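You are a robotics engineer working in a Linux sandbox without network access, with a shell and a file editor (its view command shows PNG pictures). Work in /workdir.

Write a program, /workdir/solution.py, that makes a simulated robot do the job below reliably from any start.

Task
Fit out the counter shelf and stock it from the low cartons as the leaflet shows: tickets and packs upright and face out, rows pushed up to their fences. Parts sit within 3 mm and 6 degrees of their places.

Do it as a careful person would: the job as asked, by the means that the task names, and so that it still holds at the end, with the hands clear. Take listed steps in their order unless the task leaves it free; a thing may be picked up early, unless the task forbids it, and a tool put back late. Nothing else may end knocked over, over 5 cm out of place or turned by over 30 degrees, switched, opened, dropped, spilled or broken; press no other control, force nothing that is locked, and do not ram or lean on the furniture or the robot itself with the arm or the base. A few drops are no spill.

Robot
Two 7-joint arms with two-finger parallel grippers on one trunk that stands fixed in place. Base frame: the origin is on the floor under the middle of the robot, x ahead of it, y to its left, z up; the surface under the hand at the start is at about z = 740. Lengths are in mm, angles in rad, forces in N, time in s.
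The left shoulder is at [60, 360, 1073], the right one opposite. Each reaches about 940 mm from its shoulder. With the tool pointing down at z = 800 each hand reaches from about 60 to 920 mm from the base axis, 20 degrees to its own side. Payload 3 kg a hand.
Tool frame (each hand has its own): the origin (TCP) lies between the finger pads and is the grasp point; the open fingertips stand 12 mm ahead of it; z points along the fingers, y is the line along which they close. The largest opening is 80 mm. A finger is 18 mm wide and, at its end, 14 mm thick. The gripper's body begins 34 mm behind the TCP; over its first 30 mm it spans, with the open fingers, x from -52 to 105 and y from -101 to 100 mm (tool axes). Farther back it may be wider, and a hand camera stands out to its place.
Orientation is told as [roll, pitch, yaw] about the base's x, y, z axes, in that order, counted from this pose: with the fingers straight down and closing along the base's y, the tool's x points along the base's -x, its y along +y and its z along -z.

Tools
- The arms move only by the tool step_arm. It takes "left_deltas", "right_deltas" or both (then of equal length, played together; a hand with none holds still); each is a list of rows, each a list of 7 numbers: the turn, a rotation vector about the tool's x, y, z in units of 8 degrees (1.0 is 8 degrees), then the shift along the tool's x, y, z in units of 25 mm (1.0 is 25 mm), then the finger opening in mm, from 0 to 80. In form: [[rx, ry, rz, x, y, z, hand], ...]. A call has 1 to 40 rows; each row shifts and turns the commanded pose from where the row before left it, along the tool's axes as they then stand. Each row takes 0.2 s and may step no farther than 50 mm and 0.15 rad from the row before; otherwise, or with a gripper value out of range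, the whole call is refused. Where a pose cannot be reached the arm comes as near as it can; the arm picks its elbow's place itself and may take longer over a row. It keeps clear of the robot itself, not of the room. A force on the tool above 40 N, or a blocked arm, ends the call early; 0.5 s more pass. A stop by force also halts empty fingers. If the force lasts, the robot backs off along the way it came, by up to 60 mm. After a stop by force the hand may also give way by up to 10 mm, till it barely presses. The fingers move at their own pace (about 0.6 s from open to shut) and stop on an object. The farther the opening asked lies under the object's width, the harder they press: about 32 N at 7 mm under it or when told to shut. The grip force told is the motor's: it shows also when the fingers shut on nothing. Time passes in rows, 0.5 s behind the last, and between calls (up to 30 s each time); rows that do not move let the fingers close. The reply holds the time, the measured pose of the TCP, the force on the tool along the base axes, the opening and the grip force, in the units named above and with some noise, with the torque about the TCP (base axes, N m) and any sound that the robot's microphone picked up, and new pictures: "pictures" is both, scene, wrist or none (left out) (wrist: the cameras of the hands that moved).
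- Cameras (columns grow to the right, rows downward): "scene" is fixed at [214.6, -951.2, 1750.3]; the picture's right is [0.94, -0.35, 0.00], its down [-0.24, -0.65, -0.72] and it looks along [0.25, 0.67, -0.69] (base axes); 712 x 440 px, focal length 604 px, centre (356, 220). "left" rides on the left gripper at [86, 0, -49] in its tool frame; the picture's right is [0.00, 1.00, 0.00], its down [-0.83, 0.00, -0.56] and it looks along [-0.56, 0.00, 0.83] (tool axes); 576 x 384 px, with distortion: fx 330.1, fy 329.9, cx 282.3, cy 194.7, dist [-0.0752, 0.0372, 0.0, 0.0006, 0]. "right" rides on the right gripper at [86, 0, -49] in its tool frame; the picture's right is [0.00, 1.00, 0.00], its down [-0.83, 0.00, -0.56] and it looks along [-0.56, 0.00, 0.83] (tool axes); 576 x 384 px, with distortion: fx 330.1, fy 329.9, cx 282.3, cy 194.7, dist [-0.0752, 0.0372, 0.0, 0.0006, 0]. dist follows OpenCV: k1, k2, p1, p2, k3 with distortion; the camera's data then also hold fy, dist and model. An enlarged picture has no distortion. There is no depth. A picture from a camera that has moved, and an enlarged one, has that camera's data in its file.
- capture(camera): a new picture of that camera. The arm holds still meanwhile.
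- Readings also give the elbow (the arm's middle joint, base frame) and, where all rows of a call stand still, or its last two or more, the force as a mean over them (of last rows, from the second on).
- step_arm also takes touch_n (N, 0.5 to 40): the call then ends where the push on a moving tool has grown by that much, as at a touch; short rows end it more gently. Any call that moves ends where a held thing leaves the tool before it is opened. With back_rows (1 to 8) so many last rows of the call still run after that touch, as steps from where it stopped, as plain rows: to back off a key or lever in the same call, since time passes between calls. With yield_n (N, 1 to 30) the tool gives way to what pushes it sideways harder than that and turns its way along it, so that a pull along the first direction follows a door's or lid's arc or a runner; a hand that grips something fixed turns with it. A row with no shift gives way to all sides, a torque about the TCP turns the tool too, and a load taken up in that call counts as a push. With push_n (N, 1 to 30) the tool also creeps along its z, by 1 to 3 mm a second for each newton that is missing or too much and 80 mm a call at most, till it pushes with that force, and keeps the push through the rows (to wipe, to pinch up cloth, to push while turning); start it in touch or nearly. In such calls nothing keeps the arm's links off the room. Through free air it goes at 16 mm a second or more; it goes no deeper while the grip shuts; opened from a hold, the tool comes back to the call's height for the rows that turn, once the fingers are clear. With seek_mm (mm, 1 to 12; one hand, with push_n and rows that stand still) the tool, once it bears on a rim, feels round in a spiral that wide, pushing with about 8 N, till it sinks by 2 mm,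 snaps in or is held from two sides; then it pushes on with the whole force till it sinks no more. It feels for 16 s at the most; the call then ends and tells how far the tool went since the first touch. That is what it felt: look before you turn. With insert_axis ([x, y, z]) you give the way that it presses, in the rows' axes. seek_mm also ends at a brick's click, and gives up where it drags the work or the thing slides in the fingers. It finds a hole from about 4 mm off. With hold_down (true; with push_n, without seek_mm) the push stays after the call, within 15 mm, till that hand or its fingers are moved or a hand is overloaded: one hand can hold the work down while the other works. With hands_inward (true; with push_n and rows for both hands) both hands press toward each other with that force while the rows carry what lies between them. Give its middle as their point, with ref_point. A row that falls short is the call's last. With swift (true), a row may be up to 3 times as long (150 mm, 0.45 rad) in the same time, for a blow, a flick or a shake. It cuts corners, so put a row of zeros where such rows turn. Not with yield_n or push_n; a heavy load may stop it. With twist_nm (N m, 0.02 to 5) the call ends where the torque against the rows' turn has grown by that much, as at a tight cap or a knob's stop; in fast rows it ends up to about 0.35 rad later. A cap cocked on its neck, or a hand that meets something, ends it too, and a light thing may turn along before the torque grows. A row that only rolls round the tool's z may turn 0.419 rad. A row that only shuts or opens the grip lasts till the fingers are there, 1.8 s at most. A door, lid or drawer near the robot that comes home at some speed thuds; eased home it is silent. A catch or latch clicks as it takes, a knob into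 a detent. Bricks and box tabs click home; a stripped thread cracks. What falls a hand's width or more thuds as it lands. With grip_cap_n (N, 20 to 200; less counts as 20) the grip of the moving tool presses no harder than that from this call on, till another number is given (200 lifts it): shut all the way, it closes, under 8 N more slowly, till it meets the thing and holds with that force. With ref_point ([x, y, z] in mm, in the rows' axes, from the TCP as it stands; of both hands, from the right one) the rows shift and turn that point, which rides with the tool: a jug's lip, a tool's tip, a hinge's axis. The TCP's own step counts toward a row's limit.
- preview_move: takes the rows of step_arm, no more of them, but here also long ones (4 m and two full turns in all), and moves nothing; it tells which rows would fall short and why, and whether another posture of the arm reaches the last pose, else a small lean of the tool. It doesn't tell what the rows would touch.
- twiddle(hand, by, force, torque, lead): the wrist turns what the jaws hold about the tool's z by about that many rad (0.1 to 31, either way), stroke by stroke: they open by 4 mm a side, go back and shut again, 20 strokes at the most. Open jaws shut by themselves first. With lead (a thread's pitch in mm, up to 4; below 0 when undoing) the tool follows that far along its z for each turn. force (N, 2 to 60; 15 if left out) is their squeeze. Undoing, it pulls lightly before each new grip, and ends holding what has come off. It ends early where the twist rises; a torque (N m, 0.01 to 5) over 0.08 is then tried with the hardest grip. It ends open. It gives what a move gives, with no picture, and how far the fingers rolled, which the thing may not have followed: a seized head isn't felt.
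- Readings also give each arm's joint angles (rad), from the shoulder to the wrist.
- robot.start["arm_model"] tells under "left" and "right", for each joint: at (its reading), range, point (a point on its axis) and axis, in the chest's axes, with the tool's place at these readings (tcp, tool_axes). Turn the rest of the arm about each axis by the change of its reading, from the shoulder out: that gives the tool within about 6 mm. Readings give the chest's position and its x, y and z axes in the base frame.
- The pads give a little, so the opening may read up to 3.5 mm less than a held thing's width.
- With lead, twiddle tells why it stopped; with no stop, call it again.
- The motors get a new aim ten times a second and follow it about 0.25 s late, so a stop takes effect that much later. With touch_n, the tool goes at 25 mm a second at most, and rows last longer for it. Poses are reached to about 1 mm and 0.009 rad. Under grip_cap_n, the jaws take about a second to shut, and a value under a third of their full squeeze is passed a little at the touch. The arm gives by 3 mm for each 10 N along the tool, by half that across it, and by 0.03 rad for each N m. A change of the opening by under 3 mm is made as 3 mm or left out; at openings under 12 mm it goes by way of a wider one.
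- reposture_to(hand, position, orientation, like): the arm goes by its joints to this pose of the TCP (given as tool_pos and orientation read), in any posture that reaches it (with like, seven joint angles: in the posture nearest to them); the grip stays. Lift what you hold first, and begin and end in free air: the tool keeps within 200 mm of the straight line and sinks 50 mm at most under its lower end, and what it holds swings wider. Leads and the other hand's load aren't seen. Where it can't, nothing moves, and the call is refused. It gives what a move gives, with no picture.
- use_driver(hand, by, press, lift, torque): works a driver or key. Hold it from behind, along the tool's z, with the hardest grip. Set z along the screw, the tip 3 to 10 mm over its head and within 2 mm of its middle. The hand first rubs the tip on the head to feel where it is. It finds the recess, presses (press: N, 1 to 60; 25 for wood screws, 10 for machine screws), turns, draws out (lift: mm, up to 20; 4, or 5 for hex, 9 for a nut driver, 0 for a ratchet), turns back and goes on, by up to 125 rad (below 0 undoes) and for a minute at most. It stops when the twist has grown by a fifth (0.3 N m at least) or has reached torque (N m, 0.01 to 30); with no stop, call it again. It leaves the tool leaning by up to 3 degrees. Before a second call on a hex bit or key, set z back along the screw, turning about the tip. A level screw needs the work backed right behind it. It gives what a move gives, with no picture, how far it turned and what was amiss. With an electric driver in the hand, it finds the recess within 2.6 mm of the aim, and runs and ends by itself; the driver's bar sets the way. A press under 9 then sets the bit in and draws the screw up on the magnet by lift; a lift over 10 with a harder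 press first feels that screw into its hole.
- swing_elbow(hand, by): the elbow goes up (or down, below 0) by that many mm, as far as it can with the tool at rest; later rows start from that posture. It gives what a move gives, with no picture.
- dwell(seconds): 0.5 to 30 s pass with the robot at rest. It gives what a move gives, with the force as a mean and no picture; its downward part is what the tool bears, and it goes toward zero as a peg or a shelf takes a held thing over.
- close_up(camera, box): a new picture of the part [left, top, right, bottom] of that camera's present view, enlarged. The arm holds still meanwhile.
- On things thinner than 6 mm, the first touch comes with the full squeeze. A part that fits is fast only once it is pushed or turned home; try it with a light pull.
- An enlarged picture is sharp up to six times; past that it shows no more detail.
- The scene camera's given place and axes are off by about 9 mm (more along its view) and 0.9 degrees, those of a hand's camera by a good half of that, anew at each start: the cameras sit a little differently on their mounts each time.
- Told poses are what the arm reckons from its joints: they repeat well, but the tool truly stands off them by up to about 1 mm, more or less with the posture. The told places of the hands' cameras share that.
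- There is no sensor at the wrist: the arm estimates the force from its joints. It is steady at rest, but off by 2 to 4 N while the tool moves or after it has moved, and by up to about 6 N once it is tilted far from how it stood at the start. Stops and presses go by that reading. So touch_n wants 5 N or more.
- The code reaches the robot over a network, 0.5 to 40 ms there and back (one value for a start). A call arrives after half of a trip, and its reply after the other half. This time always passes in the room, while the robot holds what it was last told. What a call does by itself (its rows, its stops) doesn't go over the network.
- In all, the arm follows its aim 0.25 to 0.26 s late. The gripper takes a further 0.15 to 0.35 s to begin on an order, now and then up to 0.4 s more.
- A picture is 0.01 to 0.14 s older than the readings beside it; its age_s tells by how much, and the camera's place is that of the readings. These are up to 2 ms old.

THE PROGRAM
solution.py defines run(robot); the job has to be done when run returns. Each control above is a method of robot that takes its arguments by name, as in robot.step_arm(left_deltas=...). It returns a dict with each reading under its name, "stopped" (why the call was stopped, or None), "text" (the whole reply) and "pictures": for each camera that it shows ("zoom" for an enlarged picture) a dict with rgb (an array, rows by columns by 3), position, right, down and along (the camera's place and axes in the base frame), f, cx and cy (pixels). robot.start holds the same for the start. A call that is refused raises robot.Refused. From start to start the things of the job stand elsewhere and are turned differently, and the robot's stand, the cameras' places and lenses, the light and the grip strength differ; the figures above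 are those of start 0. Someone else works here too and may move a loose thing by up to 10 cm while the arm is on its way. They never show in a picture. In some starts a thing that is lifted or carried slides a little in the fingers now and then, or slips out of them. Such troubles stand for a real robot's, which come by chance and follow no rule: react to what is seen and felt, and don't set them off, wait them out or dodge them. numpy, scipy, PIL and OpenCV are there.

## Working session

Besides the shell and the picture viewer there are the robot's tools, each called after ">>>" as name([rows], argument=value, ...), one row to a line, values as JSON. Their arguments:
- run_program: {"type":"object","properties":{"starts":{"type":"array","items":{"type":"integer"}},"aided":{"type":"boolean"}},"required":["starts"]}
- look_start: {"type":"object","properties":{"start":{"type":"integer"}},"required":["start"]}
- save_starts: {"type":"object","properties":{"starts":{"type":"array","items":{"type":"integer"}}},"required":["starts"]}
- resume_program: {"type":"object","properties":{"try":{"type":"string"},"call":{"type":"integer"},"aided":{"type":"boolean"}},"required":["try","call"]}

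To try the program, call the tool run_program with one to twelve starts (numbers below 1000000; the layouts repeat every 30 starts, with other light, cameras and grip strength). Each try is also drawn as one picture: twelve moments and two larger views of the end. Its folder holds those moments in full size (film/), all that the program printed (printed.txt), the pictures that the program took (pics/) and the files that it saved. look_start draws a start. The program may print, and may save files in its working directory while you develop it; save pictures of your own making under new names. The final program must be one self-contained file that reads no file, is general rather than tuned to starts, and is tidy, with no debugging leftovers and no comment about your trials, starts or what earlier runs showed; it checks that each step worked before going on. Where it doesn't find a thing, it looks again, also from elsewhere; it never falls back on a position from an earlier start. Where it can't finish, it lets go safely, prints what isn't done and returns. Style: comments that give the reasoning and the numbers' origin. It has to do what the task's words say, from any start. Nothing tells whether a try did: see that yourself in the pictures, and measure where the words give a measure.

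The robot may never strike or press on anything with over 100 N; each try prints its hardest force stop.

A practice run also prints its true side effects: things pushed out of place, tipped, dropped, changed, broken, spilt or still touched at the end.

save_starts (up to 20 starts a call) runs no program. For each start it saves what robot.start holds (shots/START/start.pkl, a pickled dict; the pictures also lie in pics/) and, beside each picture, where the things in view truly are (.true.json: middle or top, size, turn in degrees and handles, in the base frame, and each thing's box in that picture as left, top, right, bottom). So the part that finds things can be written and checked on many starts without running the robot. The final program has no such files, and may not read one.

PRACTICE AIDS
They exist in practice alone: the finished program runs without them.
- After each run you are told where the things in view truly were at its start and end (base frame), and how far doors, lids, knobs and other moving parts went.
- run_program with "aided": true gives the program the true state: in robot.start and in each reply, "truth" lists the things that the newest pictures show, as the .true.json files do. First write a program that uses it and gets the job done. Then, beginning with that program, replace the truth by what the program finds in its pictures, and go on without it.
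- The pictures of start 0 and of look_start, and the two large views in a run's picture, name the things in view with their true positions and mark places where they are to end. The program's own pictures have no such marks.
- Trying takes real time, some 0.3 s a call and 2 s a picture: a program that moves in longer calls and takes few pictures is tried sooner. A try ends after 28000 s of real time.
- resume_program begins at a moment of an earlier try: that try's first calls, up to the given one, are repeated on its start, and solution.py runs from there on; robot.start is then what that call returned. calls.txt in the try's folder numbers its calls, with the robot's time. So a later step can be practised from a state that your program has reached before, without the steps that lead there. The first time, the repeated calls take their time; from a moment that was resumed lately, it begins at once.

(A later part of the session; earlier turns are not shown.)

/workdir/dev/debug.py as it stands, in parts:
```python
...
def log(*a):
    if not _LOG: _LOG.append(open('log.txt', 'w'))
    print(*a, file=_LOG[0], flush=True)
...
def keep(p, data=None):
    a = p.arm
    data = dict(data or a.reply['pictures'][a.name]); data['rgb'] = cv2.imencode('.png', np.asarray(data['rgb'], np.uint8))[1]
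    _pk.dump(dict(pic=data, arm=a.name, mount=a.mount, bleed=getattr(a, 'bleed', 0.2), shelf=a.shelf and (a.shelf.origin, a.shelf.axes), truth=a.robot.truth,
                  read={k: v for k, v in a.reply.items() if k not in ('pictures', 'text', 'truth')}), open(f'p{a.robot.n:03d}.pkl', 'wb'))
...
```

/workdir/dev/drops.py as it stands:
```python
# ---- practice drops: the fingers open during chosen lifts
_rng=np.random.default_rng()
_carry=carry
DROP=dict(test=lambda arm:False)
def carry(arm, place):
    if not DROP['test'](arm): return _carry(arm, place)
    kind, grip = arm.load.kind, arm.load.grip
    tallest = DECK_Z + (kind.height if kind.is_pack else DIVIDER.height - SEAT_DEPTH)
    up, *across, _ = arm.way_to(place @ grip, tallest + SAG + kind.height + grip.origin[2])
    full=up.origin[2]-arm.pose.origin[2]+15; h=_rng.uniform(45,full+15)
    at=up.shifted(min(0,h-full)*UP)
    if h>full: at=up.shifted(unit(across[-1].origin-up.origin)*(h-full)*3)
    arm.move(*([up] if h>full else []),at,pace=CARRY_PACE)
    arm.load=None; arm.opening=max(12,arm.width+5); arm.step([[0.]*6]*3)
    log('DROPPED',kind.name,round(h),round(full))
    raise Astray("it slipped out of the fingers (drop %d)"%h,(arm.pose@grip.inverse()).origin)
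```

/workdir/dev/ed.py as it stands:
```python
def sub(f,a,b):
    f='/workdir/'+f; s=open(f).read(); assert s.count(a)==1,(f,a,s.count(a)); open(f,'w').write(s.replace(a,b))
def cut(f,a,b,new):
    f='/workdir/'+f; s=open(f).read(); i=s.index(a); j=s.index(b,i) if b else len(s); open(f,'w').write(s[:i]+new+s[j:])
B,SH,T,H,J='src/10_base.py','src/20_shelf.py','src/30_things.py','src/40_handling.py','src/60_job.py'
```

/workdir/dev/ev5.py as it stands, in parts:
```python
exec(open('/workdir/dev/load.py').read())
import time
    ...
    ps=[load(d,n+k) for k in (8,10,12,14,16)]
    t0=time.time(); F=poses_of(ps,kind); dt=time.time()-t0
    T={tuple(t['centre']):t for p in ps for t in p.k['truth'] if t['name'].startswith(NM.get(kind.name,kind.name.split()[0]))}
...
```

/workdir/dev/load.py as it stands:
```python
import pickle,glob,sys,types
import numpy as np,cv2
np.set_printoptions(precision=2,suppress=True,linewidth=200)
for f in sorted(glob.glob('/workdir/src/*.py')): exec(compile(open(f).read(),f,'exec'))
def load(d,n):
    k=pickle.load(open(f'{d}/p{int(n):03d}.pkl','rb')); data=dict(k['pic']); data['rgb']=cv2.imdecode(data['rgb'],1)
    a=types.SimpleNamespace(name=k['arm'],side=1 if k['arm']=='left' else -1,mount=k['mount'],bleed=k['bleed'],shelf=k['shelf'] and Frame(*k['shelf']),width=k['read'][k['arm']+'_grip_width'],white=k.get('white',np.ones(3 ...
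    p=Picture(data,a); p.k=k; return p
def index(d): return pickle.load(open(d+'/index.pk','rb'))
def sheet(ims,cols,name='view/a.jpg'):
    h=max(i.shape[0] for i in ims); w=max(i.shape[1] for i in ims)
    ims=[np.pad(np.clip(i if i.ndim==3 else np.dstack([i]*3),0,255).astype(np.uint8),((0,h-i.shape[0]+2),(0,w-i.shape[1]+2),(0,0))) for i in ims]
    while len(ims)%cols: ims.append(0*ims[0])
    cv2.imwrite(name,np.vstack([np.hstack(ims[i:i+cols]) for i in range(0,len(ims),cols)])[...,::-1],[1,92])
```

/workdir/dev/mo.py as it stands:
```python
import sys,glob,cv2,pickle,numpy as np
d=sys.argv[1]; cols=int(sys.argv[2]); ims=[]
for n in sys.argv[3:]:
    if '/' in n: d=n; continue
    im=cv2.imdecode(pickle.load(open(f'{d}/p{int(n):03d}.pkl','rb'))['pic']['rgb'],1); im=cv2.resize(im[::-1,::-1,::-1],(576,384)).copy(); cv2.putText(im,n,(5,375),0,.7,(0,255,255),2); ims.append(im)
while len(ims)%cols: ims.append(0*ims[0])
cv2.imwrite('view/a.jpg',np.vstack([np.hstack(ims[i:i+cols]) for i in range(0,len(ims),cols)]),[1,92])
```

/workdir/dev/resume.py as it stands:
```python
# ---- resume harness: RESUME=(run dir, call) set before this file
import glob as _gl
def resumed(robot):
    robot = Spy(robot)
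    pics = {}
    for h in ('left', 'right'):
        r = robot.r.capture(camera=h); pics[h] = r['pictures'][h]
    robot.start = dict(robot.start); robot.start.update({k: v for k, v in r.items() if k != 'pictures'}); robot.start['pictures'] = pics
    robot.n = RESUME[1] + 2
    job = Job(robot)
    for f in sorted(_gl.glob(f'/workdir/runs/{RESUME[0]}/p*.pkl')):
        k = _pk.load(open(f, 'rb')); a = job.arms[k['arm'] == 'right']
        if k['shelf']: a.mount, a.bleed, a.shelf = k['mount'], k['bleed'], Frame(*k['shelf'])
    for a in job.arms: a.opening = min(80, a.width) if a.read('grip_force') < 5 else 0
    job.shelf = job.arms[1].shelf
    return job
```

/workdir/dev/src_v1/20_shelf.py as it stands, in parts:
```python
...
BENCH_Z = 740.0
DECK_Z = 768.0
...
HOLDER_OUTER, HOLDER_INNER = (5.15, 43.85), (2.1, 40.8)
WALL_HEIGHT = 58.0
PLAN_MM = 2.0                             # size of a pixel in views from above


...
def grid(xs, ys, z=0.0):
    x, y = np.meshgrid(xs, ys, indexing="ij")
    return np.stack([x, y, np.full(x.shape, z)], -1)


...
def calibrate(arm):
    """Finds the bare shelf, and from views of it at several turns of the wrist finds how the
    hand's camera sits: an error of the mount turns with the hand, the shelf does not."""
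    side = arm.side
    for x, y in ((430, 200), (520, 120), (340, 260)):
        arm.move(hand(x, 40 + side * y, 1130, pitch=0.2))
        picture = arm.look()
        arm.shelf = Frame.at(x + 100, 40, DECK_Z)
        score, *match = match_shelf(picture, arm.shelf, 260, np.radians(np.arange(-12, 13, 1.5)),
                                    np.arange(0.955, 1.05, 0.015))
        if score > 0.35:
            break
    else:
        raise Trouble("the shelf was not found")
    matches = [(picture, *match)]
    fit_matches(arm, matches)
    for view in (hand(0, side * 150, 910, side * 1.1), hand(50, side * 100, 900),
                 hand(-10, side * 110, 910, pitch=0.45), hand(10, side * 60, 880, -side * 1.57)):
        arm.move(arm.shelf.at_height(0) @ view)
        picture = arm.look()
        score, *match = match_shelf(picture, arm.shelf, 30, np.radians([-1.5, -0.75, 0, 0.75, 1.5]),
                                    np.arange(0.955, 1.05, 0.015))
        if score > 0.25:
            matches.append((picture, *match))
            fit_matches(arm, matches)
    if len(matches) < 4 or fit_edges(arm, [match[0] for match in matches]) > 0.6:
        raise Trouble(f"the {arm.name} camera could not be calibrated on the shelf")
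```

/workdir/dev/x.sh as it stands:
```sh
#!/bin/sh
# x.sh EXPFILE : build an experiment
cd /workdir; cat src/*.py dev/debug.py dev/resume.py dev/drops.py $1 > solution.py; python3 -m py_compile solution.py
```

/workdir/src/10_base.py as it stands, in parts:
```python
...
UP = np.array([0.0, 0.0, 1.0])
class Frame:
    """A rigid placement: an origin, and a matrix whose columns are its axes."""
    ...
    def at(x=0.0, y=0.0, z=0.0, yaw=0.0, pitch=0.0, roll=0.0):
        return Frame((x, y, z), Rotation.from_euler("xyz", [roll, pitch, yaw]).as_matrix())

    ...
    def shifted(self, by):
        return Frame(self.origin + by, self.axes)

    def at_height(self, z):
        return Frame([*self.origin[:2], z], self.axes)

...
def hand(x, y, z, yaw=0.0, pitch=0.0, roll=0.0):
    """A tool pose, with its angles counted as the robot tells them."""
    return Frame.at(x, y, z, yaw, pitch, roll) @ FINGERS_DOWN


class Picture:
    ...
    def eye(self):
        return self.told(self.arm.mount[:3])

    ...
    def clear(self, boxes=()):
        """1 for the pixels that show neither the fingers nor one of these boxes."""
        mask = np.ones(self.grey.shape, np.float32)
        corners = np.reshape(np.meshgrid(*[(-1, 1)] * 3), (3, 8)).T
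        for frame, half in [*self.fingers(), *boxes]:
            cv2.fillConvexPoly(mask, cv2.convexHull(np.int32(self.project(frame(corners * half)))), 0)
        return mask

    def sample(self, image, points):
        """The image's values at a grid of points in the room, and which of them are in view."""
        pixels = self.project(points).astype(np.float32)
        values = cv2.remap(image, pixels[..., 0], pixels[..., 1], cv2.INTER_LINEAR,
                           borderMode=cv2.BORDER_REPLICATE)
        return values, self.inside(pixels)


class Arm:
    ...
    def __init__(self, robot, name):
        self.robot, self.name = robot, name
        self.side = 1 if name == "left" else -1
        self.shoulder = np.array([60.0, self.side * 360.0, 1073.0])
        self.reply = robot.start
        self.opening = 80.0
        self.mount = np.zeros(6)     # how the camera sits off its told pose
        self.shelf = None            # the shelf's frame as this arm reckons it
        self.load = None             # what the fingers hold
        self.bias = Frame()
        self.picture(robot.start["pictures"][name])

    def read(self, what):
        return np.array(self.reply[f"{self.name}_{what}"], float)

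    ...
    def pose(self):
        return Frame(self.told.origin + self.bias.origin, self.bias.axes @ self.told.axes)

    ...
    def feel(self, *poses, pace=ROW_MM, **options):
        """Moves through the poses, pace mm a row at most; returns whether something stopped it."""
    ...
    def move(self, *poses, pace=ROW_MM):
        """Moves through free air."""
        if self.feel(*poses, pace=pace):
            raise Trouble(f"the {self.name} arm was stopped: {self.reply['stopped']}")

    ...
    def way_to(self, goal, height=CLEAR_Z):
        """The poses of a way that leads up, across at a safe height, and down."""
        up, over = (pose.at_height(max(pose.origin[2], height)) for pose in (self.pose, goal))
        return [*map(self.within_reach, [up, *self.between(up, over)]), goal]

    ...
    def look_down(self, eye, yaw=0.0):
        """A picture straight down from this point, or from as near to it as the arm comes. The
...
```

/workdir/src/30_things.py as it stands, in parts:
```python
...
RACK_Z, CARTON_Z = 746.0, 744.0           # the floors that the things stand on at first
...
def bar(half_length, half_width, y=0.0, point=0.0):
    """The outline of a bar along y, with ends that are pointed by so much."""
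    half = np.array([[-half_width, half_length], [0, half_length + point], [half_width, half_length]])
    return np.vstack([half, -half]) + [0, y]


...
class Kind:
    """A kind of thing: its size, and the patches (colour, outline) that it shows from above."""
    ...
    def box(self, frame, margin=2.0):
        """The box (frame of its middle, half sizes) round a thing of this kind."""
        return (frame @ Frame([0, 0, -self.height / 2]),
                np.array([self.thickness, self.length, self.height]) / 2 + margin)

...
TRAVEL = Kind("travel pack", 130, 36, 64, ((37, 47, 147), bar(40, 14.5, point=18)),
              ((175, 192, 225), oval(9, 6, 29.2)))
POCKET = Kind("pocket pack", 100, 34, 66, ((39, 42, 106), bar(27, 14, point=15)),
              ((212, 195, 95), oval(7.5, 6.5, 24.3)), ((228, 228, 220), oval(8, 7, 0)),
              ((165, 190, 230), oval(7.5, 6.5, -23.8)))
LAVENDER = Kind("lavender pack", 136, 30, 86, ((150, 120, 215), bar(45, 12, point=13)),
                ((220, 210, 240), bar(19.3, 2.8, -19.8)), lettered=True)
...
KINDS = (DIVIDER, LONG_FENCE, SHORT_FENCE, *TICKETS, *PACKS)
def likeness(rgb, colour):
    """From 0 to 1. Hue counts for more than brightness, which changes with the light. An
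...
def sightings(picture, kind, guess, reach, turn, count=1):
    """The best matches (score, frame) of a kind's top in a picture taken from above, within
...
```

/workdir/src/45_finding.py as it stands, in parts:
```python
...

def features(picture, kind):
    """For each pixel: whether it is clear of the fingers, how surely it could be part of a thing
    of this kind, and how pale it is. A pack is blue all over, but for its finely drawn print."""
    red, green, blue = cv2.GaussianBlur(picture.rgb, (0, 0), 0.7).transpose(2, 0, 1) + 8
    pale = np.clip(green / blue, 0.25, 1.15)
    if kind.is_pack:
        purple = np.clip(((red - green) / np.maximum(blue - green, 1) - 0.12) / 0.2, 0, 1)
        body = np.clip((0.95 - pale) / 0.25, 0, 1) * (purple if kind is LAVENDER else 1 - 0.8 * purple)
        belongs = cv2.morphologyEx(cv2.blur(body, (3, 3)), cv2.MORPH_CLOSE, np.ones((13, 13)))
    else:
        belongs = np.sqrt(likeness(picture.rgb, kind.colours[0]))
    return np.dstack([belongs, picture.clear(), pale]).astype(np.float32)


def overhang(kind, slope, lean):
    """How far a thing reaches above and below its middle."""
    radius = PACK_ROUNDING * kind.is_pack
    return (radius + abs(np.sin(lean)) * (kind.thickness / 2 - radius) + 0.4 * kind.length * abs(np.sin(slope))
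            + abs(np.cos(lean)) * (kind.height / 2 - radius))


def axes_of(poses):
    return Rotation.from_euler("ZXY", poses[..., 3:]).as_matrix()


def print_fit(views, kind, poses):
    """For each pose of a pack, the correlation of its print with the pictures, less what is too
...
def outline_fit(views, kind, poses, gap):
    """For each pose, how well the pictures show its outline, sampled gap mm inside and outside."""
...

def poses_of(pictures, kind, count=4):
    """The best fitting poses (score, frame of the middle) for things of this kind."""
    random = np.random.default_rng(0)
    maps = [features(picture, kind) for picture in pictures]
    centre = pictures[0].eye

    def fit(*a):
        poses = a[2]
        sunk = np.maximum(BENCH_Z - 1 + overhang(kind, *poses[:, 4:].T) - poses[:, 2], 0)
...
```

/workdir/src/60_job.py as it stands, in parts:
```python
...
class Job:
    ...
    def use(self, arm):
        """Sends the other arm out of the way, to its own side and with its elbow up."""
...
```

View /workdir/view/a.jpg

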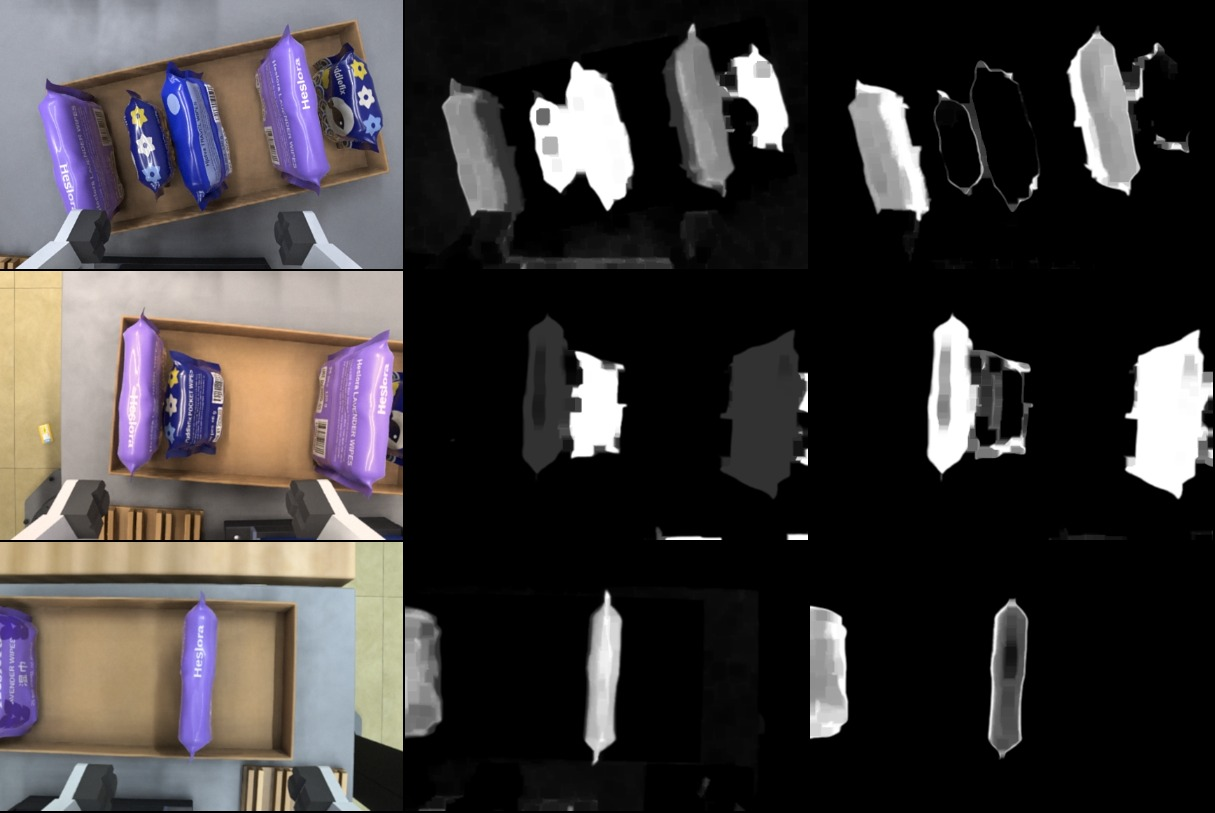

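```bash
cd /workdir && cat > /tmp/e.py <<'EOF'
exec(open('/workdir/dev/ed.py').read()); F='src/45_finding.py'
sub(B,"        self.load = None             # what","        self.cast = np.ones(3)       # the camera's colour cast\n        self.load = None             # what")
sub(SH,'''could not be calibrated on the shelf")
''','''could not be calibrated on the shelf")
    deck, seen = picture.sample(picture.rgb, arm.shelf(grid(np.arange(10, 140, 5), np.arange(-200, 200, 5))))
    arm.cast = np.median(deck[seen], 0) / np.median(deck[seen][:, 1]) / DECK_TINT
''')
sub(SH,"WALL_HEIGHT = 58.0\n","WALL_HEIGHT = 58.0\nDECK_TINT = (0.97, 1.0, 1.09)             # its grey, as a camera without a colour cast sees it\n")
cut(F,'def features','def overhang','''def features(picture, kind, boxes):
    """For each pixel: how surely it could be part of a thing of this kind, whether it is clear of
    the fingers and the boxes, and how pale it is. A pack is blue all over but for its print."""
    rgb = cv2.GaussianBlur(picture.rgb, (0, 0), 0.7) / np.float32(picture.arm.cast)
    red, green, blue = rgb.transpose(2, 0, 1) + 8
    pale = np.clip(green / blue, 0.25, 1.15)
    if kind.is_pack:
        purple = np.clip(((red - green) / np.maximum(blue - green, 1) - 0.05) / 0.2, 0, 1)
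        body = np.clip((0.9 - pale) / 0.2, 0, 1) * (purple if kind is LAVENDER else 1 - 0.8 * purple)
        belongs = cv2.morphologyEx(cv2.blur(body, (3, 3)), cv2.MORPH_CLOSE, np.ones((13, 13)))
    else:
        belongs = np.sqrt(likeness(rgb, kind.colours[0]))
    return np.dstack([belongs, picture.clear(boxes), pale]).astype(np.float32)


''')
cut(F,'def poses_of',None,'''def pose_fit(views, kind, poses, gap):
    sunk = np.maximum(BENCH_Z - 1 + overhang(kind, *poses[:, 4:].T) - poses[:, 2], 0)
    fit = outline_fit(views, kind, poses, gap) - 0.02 * sunk - 0.2 * abs(poses[:, 4])
    return fit + print_fit(views, kind, poses) if kind.is_pack else 2 * fit


def poses_of(pictures, kind, yaw, boxes):
    """The best fitting poses (score, frame of the middle) for things of this kind. Random poses,
    most of them near this yaw, climb to their best fit while the pictures are blurred less and less."""
    random = np.random.default_rng(0)
    maps = [features(picture, kind, boxes) for picture in pictures]
    centre = pictures[0].eye[:2]
    poses = random.uniform([*centre - 120, BENCH_Z, 0, 0, -np.pi / 2],
                           [*centre + 120, DECK_Z, 0, 0, np.pi / 2], (600, 500, 6))
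    poses[..., 2] += overhang(kind, 0, poses[..., 5])
    poses[..., 3] = yaw + 0.15 * random.standard_cauchy((600, 500)) + np.pi * (np.arange(500) % 2)
    fill = np.mean([picture.sample(cv2.GaussianBlur(image[..., 0] * image[..., 1], (0, 0), 6), poses[..., :3])[0]
                    for picture, image in zip(pictures, maps)], 0)
    poses = poses.reshape(-1, 6)[np.argsort(-(fill * random.random(fill.shape) ** 0.5).ravel())[:12000]]
    for gap, keep in ((6, 200), (4, 60), (3, 20)) if kind.is_pack else ((7, 300), (3, 80), (1.2, 20)):
        blur = (1.0 if kind.is_pack else 0.7) * gap
        views = [(picture, cv2.GaussianBlur(image, (0, 0), blur)) for picture, image in zip(pictures, maps)]
        scores = np.concatenate([pose_fit(views, kind, some, gap) for some in np.array_split(poses, 20)])
        best = np.argsort(-scores)
        cells = np.round(poses[best] / [15, 25, 15, 0.5, 1, 0.6])      # the best of each cell goes on
        best = best[np.sort(np.unique(cells, axis=0, return_index=True)[1])[:keep]]
        poses, scores = poses[best], scores[best]
        for step in np.geomspace(0.8, 0.15, 16) * gap:
            moved = poses + random.normal(size=(600 // keep, *poses.shape)) * step * [1, 1, 1, 0.025, 0.02, 0.05]
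            fits = pose_fit(views, kind, moved.reshape(-1, 6), gap).reshape(moved.shape[:2])
            better = fits.max(0) > scores
            poses[better] = moved[fits.argmax(0), np.arange(len(poses))][better]
            scores = np.maximum(scores, fits.max(0))
    found = []
    for i in np.argsort(-scores):
        if all(np.linalg.norm((poses[i, :3] - other.origin) * [1, 1, 0.3]) > 20 for _, other in found):
            found.append((scores[i], Frame(poses[i, :3], axes_of(poses[i]))))
    return found
''')
s=open('dev/load.py').read()
s=s.replace("white=k.get('white',np.ones(3)))","cast=k.get('cast'))").replace("p.k=k; return p","p.k=k\n    if a.cast is None and int(n)>24: a.cast=cast_of(d,a.name)\n    return p")
s+='''import functools
@functools.lru_cache(None)
def cast_of(d,h):
    P=[p for p in [load(d,f[-7:-4]) for f in sorted(glob.glob(d+'/p*.pkl'))[:10]] if p.arm.name==h]; p=P[4]
    v,ok=p.sample(p.rgb,p.arm.shelf(grid(np.arange(10,140,5.),np.arange(-200,200,5.)))); m=np.median(v[ok],0); return m/m[1]/DECK_TINT
'''
open('dev/load.py','w').write(s)
sub('dev/debug.py',"arm=a.name, mount=a.mount,","arm=a.name, cast=a.cast, mount=a.mount,")
sub('dev/resume.py',"    for a in job.arms: a.opening","        a.cast=k.get('cast',np.ones(3))\n    for a in job.arms: a.opening")
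sub('dev/ev5.py',"F=poses_of(ps,kind)","F=poses_of(ps,kind,0,[[k for k in KINDS if k.name==nm][0].box(ps[0].arm.shelf@Frame(o,a)) for nm,o,a in st['placed']])")
EOF
python3 /tmp/e.py; python3 dev/ev5.py 0 2 3 1 5 8 9 > /tmp/a & python3 dev/ev5.py 4 6 7 10 11 12 13 > /tmp/b; wait; cat /tmp/a /tmp/b | cut -c1-100
```

```text
runs/020_start11 204 yellow ticket 1.6
    0.42 [482. 260. 761.] [  0.  -0. -88.] (array([0.2, 0.3, 4. ]), 0.0, 90)
runs/024_start67 130 long fence 1.6
    0.44 [381. -51. 761.] [177.  -0. -89.] (array([-1.4, -0.1,  4. ]), -3.0, 90)
    0.16 [378. -84. 759.] [177.  -0. -88.] (array([ -3.6, -32.8,   1.7]), -3.0, 90)
runs/024_start68 68 divider 1.6
    0.72 [480. 110. 765.] [179.  -1. -47.] (array([ 0.5, -1.2,  2.9]), -1.0, 46)
runs/024_start66 330 travel pack 7.7
    0.84 [ 309. -276.  774.] [ -5.   0. -30.] (array([-3.4,  0.5, -1.3]), -4.0, 44)
runs/024_start69 508 lavender pack 8.0
    0.95 [ 592. -292.  757.] [ 4. -0. 93.] (array([  10.1, -213.1,  -54.5]), 0.0, 0)
    0.32 [ 618. -292.  765.] [ -9.  -0. -71.] (array([   6. , -213.1,  -45.8]), 0.0, 0)
runs/024_start71 390 travel pack 7.3
    0.76 [698. 504. 774.] [ 12.  -1. -28.] (array([ 2.2, -0. , -3.3]), 14.0, 32)
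    0.15 [672. 498. 773.] [57. -0.  7.] (array([-24.2,  -5.5,  -3.6]), 14.0, 32)
runs/024_start72 447 pocket pack 5.6
    1.02 [582. 406. 758.] [15. -0. 90.] (array([ 0.5,  1. , -3.2]), 15.0, 90)
    0.22 [618. 458. 761.] [-180.   -0.  102.] (array([35.6, 53.4,  0.3]), 15.0, 90)
    0.22 [622. 400. 765.] [ 88.  -0. 100.] (array([39.8, -4.8,  3.9]), 15.0, 90)
runs/024_start71 106 divider 1.7
    0.5 [571.  19. 760.] [177.  -0. -52.] (array([0.3, 0.3, 2.3]), -3.0, 53)
runs/024_start70 75 divider 1.7
    0.66 [348. -45. 783.] [179.  -0.   1.] (array([-1.1, -0.8, -1.5]), -1.0, 0)
    0.55 [374. -46. 789.] [-1. -0. -6.] (array([-0.8, -1. , 15. ]), 0.0, 0)
    0.2 [349.   6. 784.] [179.  -0.   1.] (array([ 0.2, 50. ,  0. ]), -1.0, 0)
runs/024_start73 36 divider 1.6
    0.52 [503. 277. 784.] [178.   0.  -1.] (array([1.4, 0.1, 0.5]), -2.0, 0)
    0.33 [497. 255. 775.] [-2. -1.  1.] (array([ 1.1, -0.9,  0.6]), -2.0, 0)
    0.18 [499. 229. 786.] [178.   0.  -7.] (array([  2.9, -26.6,  11.6]), -2.0, 0)
runs/024_start73 527 pocket pack 6.2
    0.47 [500. 494. 774.] [  2.   0. -30.] (array([-0.4,  0.7, -1.4]), -4.0, 46)
    0.32 [528. 495. 765.] [176.   0.  69.] (array([ 27.6,   2. , -10.3]), -4.0, 46)
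    0.29 [498. 555. 769.] [-130.   -0.   94.] (array([-2.2, 62.1, -5.7]), -4.0, 46)
runs/024_start67 425 pocket pack 6.1
    0.62 [ 533. -229.  772.] [-176.   -0.   -0.] (array([-175.3, -665. ,   -4.9]), -14.0, 0)
    0.34 [ 555. -211.  783.] [166.   0.  72.] (array([-153.2, -647.4,    5.8]), -14.0, 0)
    0.32 [ 551. -185.  783.] [-179.   -0.   85.] (array([-156.6, -621.3,    5.7]), -14.0, 0)
runs/024_start71 578 lavender pack 8.3
    0.68 [ 778. -211.  783.] [-1. -1. -3.] (array([ 185.1, -692.3,   -3.7]), 14.0, 0)
runs/024_start74 503 lavender pack 8.1
    0.77 [ 481. -251.  784.] [-4.  2. -3.] (array([ -53.3, -220.4,  -26.9]), 0.0, 0)
    0.07 [ 479. -200.  783.] [-175.   -1.    6.] (array([ -54.8, -168.6,  -28. ]), 0.0, 0)
```

```bash
cd /workdir && cat > /tmp/v.py <<'EOF'
exec(open('/workdir/dev/load.py').read())
C=((TRAVEL,'024_start66',330,[312,-276,775,-4,0,-44]),(TRAVEL,'024_start71',390,[696,504,777,14,0,-32]),(POCKET,'024_start73',527,[500,493,775,-4,0,-46]),(POCKET,'024_start72',447,[582,405,761,15,0,90]))
for kind,d,n,g in C:
    ps=[load('runs/'+d,n+k) for k in (8,10,12,14,16)]; g=np.array(g,float); g[3:]=np.radians(g[3:]); sc=np.array([1,1,1,.02,.02,.03])
    for nm,blur,R,f in (('print',3,7,lambda v,x:print_fit(v,kind,x)),('print',2,7,lambda v,x:print_fit(v,kind,x)),('out',3,7,lambda v,x:outline_fit(v,kind,x,3)),('out14',3,14,lambda v,x:outline_fit(v,kind,x,3)),('all14',3,14,lambda v,x:pose_fit(v,kind,x,3))):
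        PACK_ROUNDING=R
        v=[(p,cv2.GaussianBlur(features(p,kind,[]),(0,0),blur)) for p in ps]
        r=minimize(lambda x:-f(v,(g+x*sc)[None])[0],np.zeros(6),method='Nelder-Mead',options=dict(initial_simplex=3*np.eye(7,6),xatol=.05))
        x=r.x*sc; print(d[-2:],nm,blur,round(-r.fun,2),x[:3].round(1),np.degrees(x[3:]).round())
EOF
python3 /tmp/v.py
```

```text
66 print 3 0.63 [-2.6  0.5 -1.1] [ 0.  2. 11.]
66 print 2 0.62 [-2.3  0.7 -1.4] [ 1.  2. 10.]
66 out 3 0.2 [ 2.5 -1.6 -3. ] [-1.  3.  7.]
66 out14 3 0.41 [-4.1 -0.6 -2. ] [-1.  2. 20.]
66 all14 3 0.99 [-4.   0.4 -1.9] [ 0.  1. 14.]
71 print 3 0.57 [1.8 0.  0.7] [-0. -2.  2.]
71 print 2 0.56 [ 2.3 -0.1  1.2] [-0. -2.  1.]
71 out 3 0.21 [ 2.7 -0.7 -3.8] [-1. -1.  4.]
71 out14 3 0.27 [ 0.9 -1.6 -3.1] [-2.  1. 11.]
71 all14 3 0.83 [ 1.  -0.5 -3.7] [-1. -0.  6.]
73 print 3 0.31 [-6.8 -0.7 -1.8] [-1. -1. 21.]
73 print 2 0.27 [-7.5  0.4 -2.9] [-3.  3. 20.]
73 out 3 0.28 [ 0.7 -0.  -8.4] [ 4.  2. 19.]
73 out14 3 0.33 [-0.4 -1.2 -7.4] [ 0.  1. 19.]
73 all14 3 0.57 [-1.7  0.6 -2.9] [ 6. -1. 18.]
72 print 3 0.73 [-0.8  0.1 -1. ] [ 0. -3.  4.]
72 print 2 0.69 [-0.7 -0.1 -0.2] [ 2. -3.  4.]
72 out 3 0.36 [ 0.5  0.3 -9.3] [ 0. -2.  3.]
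72 out14 3 0.38 [ 0.5  0.2 -6. ] [ 0. -1. -0.]
72 all14 3 1.07 [ 0.5  0.2 -2.7] [ 0. -2.  1.]
```

```bash
cd /workdir && cat > dev/exp14.py <<'EOF'
RESUME=('024_start69',524)
CARTON=Kind("carton",320,160,30,((170,125,75),bar(160,80)))
def run(robot):
    job=resumed(robot); arm=job.use(job.arms[1]); kind=LAVENDER
    def see():
        p=arm.look_down(np.array([590,-290,1100.]))
        s,c=sightings(p,CARTON,Frame.at(590,-290,770,np.pi/2),(80,120),0.45)[0]; print(arm.robot.n,'carton',round(s,2),c.origin,np.degrees(c.yaw)); return c
    c=see()
    arm.opening=40
    s=hand(592,-292,774+12,0.06)
    arm.move(*arm.way_to(s.shifted(20*UP)))
    arm.feel(s.shifted(-6*UP),pace=2,touch_n=5); print(arm.pose.origin,arm.force)
    print(arm.feel(arm.pose.shifted([-50,-4,0]),pace=5,push_n=5),arm.pose.origin,arm.force)
    arm.move(arm.pose.shifted(20*UP))
    c=see()
    arm.opening=40
    e=min((c([0,y,0]) for y in (-159,159)),key=lambda p:p[0]); s=hand(*e,0.1).shifted(12*UP)
    arm.move(*arm.way_to(s.shifted(20*UP)))
    arm.feel(s.shifted(-10*UP),pace=2,touch_n=5); print('rim',arm.pose.origin,arm.force)
    arm.move(arm.pose.shifted(20*UP))
EOF
dev/x.sh dev/exp14.py
```

```text
(no output)
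```

>>> resume_program(try="024_start69", call=524, aided=true)

```text
start 69: the program ran to its end; ended at 1089 s after 15 calls; force stops 0; side effects: none; picture: runs/042_start69/film.png
truly, at the start (base frame, mm): lane divider middle [463.0, 157.0, 774.0], turned -90.0 degrees; lane divider middle [462.0, -43.0, 774.0], turned -90.0 degrees; lane divider middle [494.0, 156.0, 774.0], turned -90.0 degrees; lane divider middle [493.0, -44.0, 774.0], turned -90.0 degrees; long front fence middle [432.0, 206.0, 767.0], turned -90.0 degrees; blue price ticket middle [400.0, -68.0, 771.0], turned -90.0 degrees; short front fence middle [432.0, 57.0, 767.0], turned -90.0 degrees; yellow price ticket middle [401.0, 182.0, 771.0], turned -90.0 degrees; long front fence middle [431.0, -92.0, 767.0], turned -90.0 degrees; purple price ticket middle [401.0, 57.0, 771.0], turned -90.0 degrees; lavender wipes pack middle [442.0, 386.0, 787.0], turned -87.0 degrees; pocket wipes pack middle [505.0, 388.0, 777.0], turned -90.0 degrees; travel wipes pack middle [568.0, 390.0, 776.0], turned -87.0 degrees; lavender wipes pack middle [631.0, 392.0, 787.0], turned 91.0 degrees; pocket wipes pack middle [694.0, 394.0, 777.0], turned -86.0 degrees; travel wipes pack middle [468.0, -303.0, 776.0], turned -82.0 degrees
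truly, at the end (base frame, mm): lane divider middle [643.0, 106.0, 784.0], turned 0.0 degrees; lane divider middle [643.0, -6.0, 784.0], turned 180.0 degrees; lane divider middle [642.0, 254.0, 784.0], turned 0.0 degrees; lane divider middle [642.0, -153.0, 784.0], turned -180.0 degrees; long front fence middle [565.0, 180.0, 778.0], turned -90.0 degrees; blue price ticket middle [539.0, 180.0, 782.0], turned -90.0 degrees; short front fence middle [564.0, 50.0, 777.0], turned -90.0 degrees; yellow price ticket middle [540.0, 50.0, 782.0], turned -90.0 degrees; long front fence middle [564.0, -80.0, 777.0], turned -90.0 degrees; purple price ticket middle [540.0, -80.0, 781.0], turned -90.0 degrees; lavender wipes pack middle [612.0, -79.0, 811.0], turned -90.0 degrees; pocket wipes pack middle [617.0, 51.0, 801.0], turned -90.0 degrees; travel wipes pack middle [658.0, 179.0, 800.0], turned -90.0 degrees; lavender wipes pack middle [582.0, -79.0, 811.0], turned -90.0 degrees; pocket wipes pack middle [652.0, 50.0, 801.0], turned -90.0 degrees; travel wipes pack middle [621.0, 180.0, 800.0], turned -90.0 degrees
530 carton 0.28 [ 592.92 -289.02  770.  ] 96.39676233493388
[ 592.31 -292.42  785.88] [-1.4  1.   0.6]
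False [ 542.31 -296.12  785.88] [0.7 0.  3.9]
536 carton 0.26 [ 592.33 -289.08  770.  ] 96.38396159482363
rim [ 434.06 -306.15  783.87] [ 1.6 -2.   0.6]
```

```bash
cd /workdir; cat > /tmp/v.py <<'EOF'
exec(open('/workdir/dev/load.py').read())
ims=[load('runs/042_start69',n).rgb for n in (530,536)]
p=load('runs/024_start67',138); ims.append(p.sample(p.rgb,Frame.at(382,-51,759,np.radians(-3))(grid(np.arange(-40,40,.3),np.arange(-86,86,.3))))[0])
p=load('runs/024_start67',140); ims.append(p.sample(p.rgb,Frame.at(382,-51,759,np.radians(-3))(grid(np.arange(-40,40,.3),np.arange(-86,86,.3))))[0])
sheet(ims,2)
EOF
python3 /tmp/v.py
```

```text
(no output)
```

View /workdir/view/a.jpg

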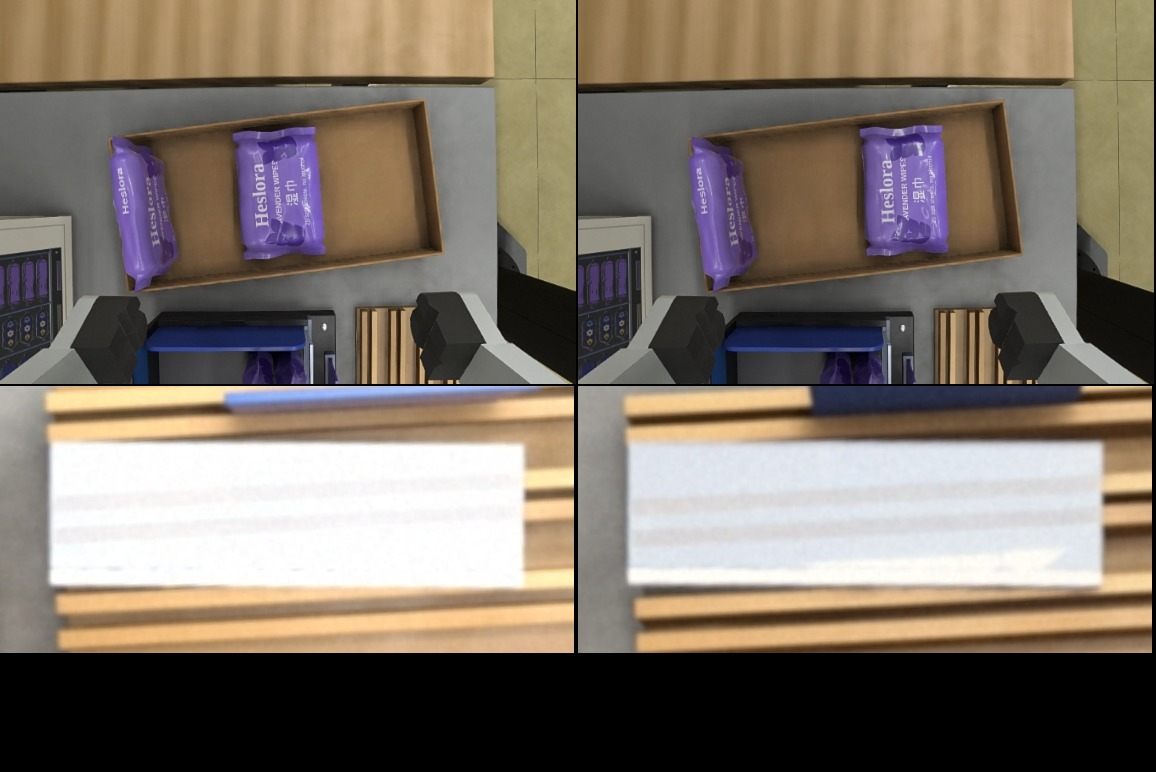

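```bash
cd /workdir && cat > dev/ev6.py <<'EOF'
exec(open('/workdir/dev/load.py').read())
import time
NM={'divider':'lane','long fence':'long','short fence':'short'}
for d in sorted(glob.glob('runs/02[14]_*'))[int(sys.argv[1])::2]:
    for f in sorted(glob.glob(d+'/p*.pkl'))[10:13]:
        p=load(d,f[-7:-4])
        if p.eye[2]>1090: break
    out=[]; t0=time.time()
    for kind,n in zip(KINDS,(4,2,1,1,1,1)):
        S=sightings(p,kind,(p.arm.shelf@Frame([-135,0,0])).at_height(RACK_Z+kind.height),(110,230),0.15,n+2)
        T=[t['centre'] for t in p.k['truth'] if t['name'].startswith(NM.get(kind.name,kind.name.split()[0]))]
        out.append(' '.join(f"{100*s:.0f}"+('' if any(np.linalg.norm((c-fr.origin)[:2])<8 for c in T) else 'x') for s,fr in S[:n+1]))
    print(d[-2:],' | '.join(out),round(time.time()-t0))
EOF
python3 dev/ev6.py 0 > /tmp/a & python3 dev/ev6.py 1 > /tmp/b; wait; cat /tmp/a /tmp/b; grep -B14 "does not stand in its row" runs/024_start71/log.txt | cut -c1-200 | grep -v "^   #"
```

```text
20 56 54 51 42 24x | 69 54 49x | 75 57x | 57 42x | 47 20x | 63 27x 1
36 54 51 48 38 22x | 56 43x 38 | 65 46x | 55 45x | 47 17x | 56 34x 1
38 57 57 55 46 28x | 55 53x 45 | 75 49x | 50 46x | 43 17x | 63 27x 1
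t4 55 54 53 41 23x | 69 51x 49 | 76 57x | 55 42x | 57 22x | 64 32x 1
41 56 53 51 47 24x | 48 48x 47 | 73 46x | 61 45x | 45 12x | 68 32x 1
66 52 50 48 35 26x | 55 45x 41 | 64 48x | 62 43x | 48 14x | 53 34x 1
68 53 49 46 36 24x | 40x 37x 36 | 60 45x | 45 41x | 37x 35x | 46 34x 1
70 52 50 49 43 25x | 66 63 49x | 72 55x | 64 41x | 59 51 | 63 27x 1
72 53 52 51 43 27x | 53 50 48x | 72 48x | 60 39x | 43 17x | 71 32x 1
74 50 47 46 41 23x | 36x 33 32 | 51 34x | 53 41x | 42 24x | 45 30x 1
30 54 53 52 39 29x | 68 50 46x | 69 57x | 47 44x | 43 23x | 54 28x 1
37 55 54 54 42 24x | 68 52 50x | 73 54x | 57 42x | 51 24x | 65 29x 1
39 57 57 56 46 24x | 68 55 49x | 73 57x | 42x 42x | 53 22x | 62 30x 1
40 54 52 51 40 29x | 68 59 47x | 70 51x | 67 45x | 55 22x | 64 30x 1
46 54x 47 45 36 25x | 58 42x 39 | 62 51x | 61 40x | 42 9x | 58 31x 1
67 53 45 40 27 24x | 51 42x 39x | 60 47x | 44x 43 | 35x 33x | 35x 34x 1
69 60 53 51 38 23x | 64 48 44x | 66 51x | 49 42x | 40 14x | 57 32x 1
71 53 53 51 47 27x | 55 54 48x | 74 49x | 60 39x | 59 17x | 69 28x 1
73 56 55 51 35 25x | 56 56 45x | 67 49x | 56 42x | 39 35x | 47 34x 1
75 57 55 50 45 24x | 61 52 49x | 72 50x | 49 43x | 57 23x | 60 28x 1
touch [0.69 1.71 0.11]
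row 648 0.02 [ 5.3 -2.8  0. ] 0.5
TROUBLE it does not stand in its row
```

```bash
cd /workdir && grep -B9 "does not stand in its row" runs/024_start71/log.txt | cut -c1-160; python3 dev/mo.py runs/024_start71 2 648 650
```

```text
   #642 t1326.4 r n12 [741.1, 20.1, 946.0] [-0.007, 0.002, 1.572] F[0.1, -1.5, -3.6] w30.0/0 g19.6  
   #643 t1330.4 r n3 [738.3, 20.9, 860.9] [0.002, -0.002, 1.573] F[0.7, -1.6, -2.4] w30.0/0 g20.3 {'touch_n': 7} 
   #644 t1332.9 r n10 [739.0, 22.3, 845.5] [0.002, 0.0, 1.573] F[1.7, -1.4, 0.2] w30.0/0 g20.4 {'touch_n': 5.5} stopped in row 10 (right hand): the force on the
touch [0.69 1.71 0.11]
   #645 t1334.3 r n2 [738.7, 21.2, 846.0] [-0.007, 0.002, 1.574] F[1.5, -0.9, 0.9] w32.6/33 g0.0  
   #646 t1336.3 r n7 [738.5, 21.3, 888.6] [-0.007, 0.002, 1.572] F[0.8, -3.1, -2.7] w32.9/33 g0.0  
   #647 t1340.5 r n18 [690.7, 18.5, 913.0] [-0.001, 0.599, 3.138] F[1.3, -0.6, 0.7] w79.9/80 g0.2  
   #648 t1341.2 r n1 [690.8, 18.5, 913.0] [-0.001, 0.599, 3.138] F[1.3, -0.6, 0.8] w79.9/80 g0.0 {'pictures': 'wrist'} 
row 648 0.02 [ 5.3 -2.8  0. ] 0.5
TROUBLE it does not stand in its row
```

View /workdir/view/a.jpg

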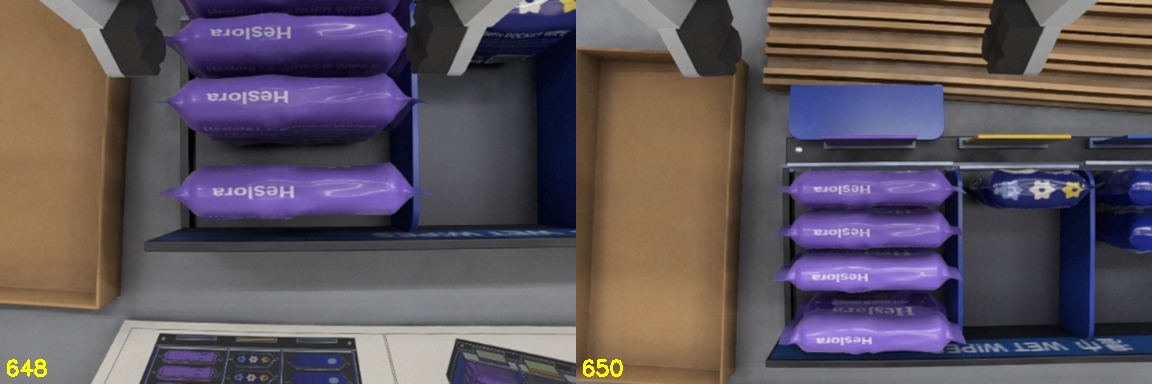

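```bash
cd /workdir && python3 - <<'EOF'
import glob,re,numpy as np,collections
D=collections.defaultdict(list)
for f in glob.glob('runs/02[14]_*/log.txt'):
    L=[l for l in open(f) if l.startswith(('placed','GAUGE'))]
    for i,l in enumerate(L):
        if l.startswith('GAUGE'):
            w=l.split(); a=[float(x) for x in re.search(r'\[(.*?)\]',L[i-2]).group(1).split()]
            D[' '.join(w[1:-2])].append((float(w[-1]),a[1],a[0]))
for k,v in D.items():
    v=np.array(v); print(k,len(v),'high',np.percentile(v[:,0],[0,5,50,95,100]).round(1),'along',np.percentile(v[:,1],[0,5,50,95,100]).round(1))
EOF
grep -h -B4 "did not get behind" runs/024_start7*/log.txt | cut -c1-170 | head -12; grep -h "^see.*\(divider\|fence\|ticket\)" runs/024_*/log.txt | awk '{print $2,$3,($2=="divider")?$4:$5}' | awk '{k=($1=="divider")?$1:$1$2; a[k]=a[k]" "$3} END{for(k in a)print k,a[k]}' | cut -c1-260
```

```text
divider 79 high [-1.9 -0.9  0.3  2.5  2.9] along [-1.8 -1.4  0.1  1.2  2.4]
long fence 41 high [-1.4 -0.9  0.3  1.3  1.6] along [-1.  -0.8  0.2  0.7  0.8]
short fence 18 high [-0.8 -0.6  0.4  1.   1.3] along [-0.9 -0.8  0.1  0.6  0.6]
blue ticket 31 high [-1.9 -1.7 -0.2  1.5  9. ] along [-1.3 -1.1 -0.6  0.5  0.8]
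yellow ticket 22 high [-2.3 -1.9 -0.3  1.   1.1] along [-0.8 -0.7 -0.1  0.1  0.6]
purple ticket 41 high [-2.5 -2.  -0.3  0.7  1.6] along [-0.5 -0.3  0.4  1.2  1.2]
row 383 0.53 [0.26 0.12 0.  ] -0.7
LANE [('tra', [106.5, 130.9, 32.3], -90.0, 0), ('tra', [53.5, 132.0, 32.3], -90.0, 0)]
   #384 t750.2 l n17 [656.2, 229.8, 861.6] [-0.002, 0.138, -0.002] F[1.2, 1.0, -0.7] w51.8/52 g0.0  
   #385 t752.4 l n3 [652.5, 229.8, 836.2] [0.0, 0.136, -0.002] F[-1.5, 0.5, 1.6] w51.8/52 g0.0 {'touch_n': 8} stopped in row 3 (left hand): the force on the tool changed 
TROUBLE the fingers did not get behind the row
yellowticket  0.62 0.27 0.2 0.2 0.24 0.12 0.17 0.14 0.14 0.17 0.2 0.19 0.22 0.22 0.22 0.38 0.58 0.68 0.62 0.66 0.38 0.35 0.13 0.13 0.14 0.2 0.23 0.22 0.22 0.21 0.23 0.21 0.23 0.19 0.22 0.21 0.22 0.22 0.22 0.13 0.13 0.13 0.21 0.22 0.2 0.2 0.24 0.21 0.22 0.22 0.
longfence  0.61 0.54 0.55 0.59 0.51 0.69 0.51 0.41 0.43 0.58 0.61 0.48 0.49 0.41 0.43 0.4 0.42 0.43 0.38 0.41 0.42 0.42 0.43 0.5 0.5 0.51 0.49 0.49 0.59 0.51 0.48 0.78 0.65 0.42 0.26 0.1 0.08 0.08 0.08 0.25 0.08 0.07 0.07 0.07 0.23 0.07 0.04 0.04 0.07 0.05 0.0
divider  0.45 0.46 0.63 0.66 0.66 0.65 0.66 0.48 0.5 0.51 0.22 0.54 0.51 0.5 0.5 0.5 0.62 0.63 0.26 0.15 0.2 0.18 0.18 0.26 0.12 0.17 0.19 0.18 0.19 0.16 0.5 0.52 0.54 0.54 0.52 0.62 0.55 0.54 0.52 0.53 0.5 0.15 0.24 0.15 0.16 0.12 0.15 0.24 0.15 0.14 0.16 0.1
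purpleticket  0.82 0.81 0.82 0.73 0.69 0.58 0.62 0.77 0.69 0.7 0.82
blueticket  0.81 0.51 0.61 0.02 0.02 0.02 0.02 0.4 0.41 0.39 0.36 0.32 0.26 0.26 0.27 0.25 0.29 0.29 0.66 0.8 0.7 0.72 0.66 0.61 0.71 0.16 0.16 0.23 0.22 0.17 0.24 0.24 0.23 0.24 0.72
shortfence  0.81 0.73 0.75 0.79 0.44 0.45 0.14 0.45 0.16 0.14 0.13 0.09 0.19 0.09 0.04 0.04 0.18 0.1 0.08 0.08 0.06 0.08 0.08 0.06 0.47 0.44 0.15 0.65 0.75 0.77 0.72 0.79
```

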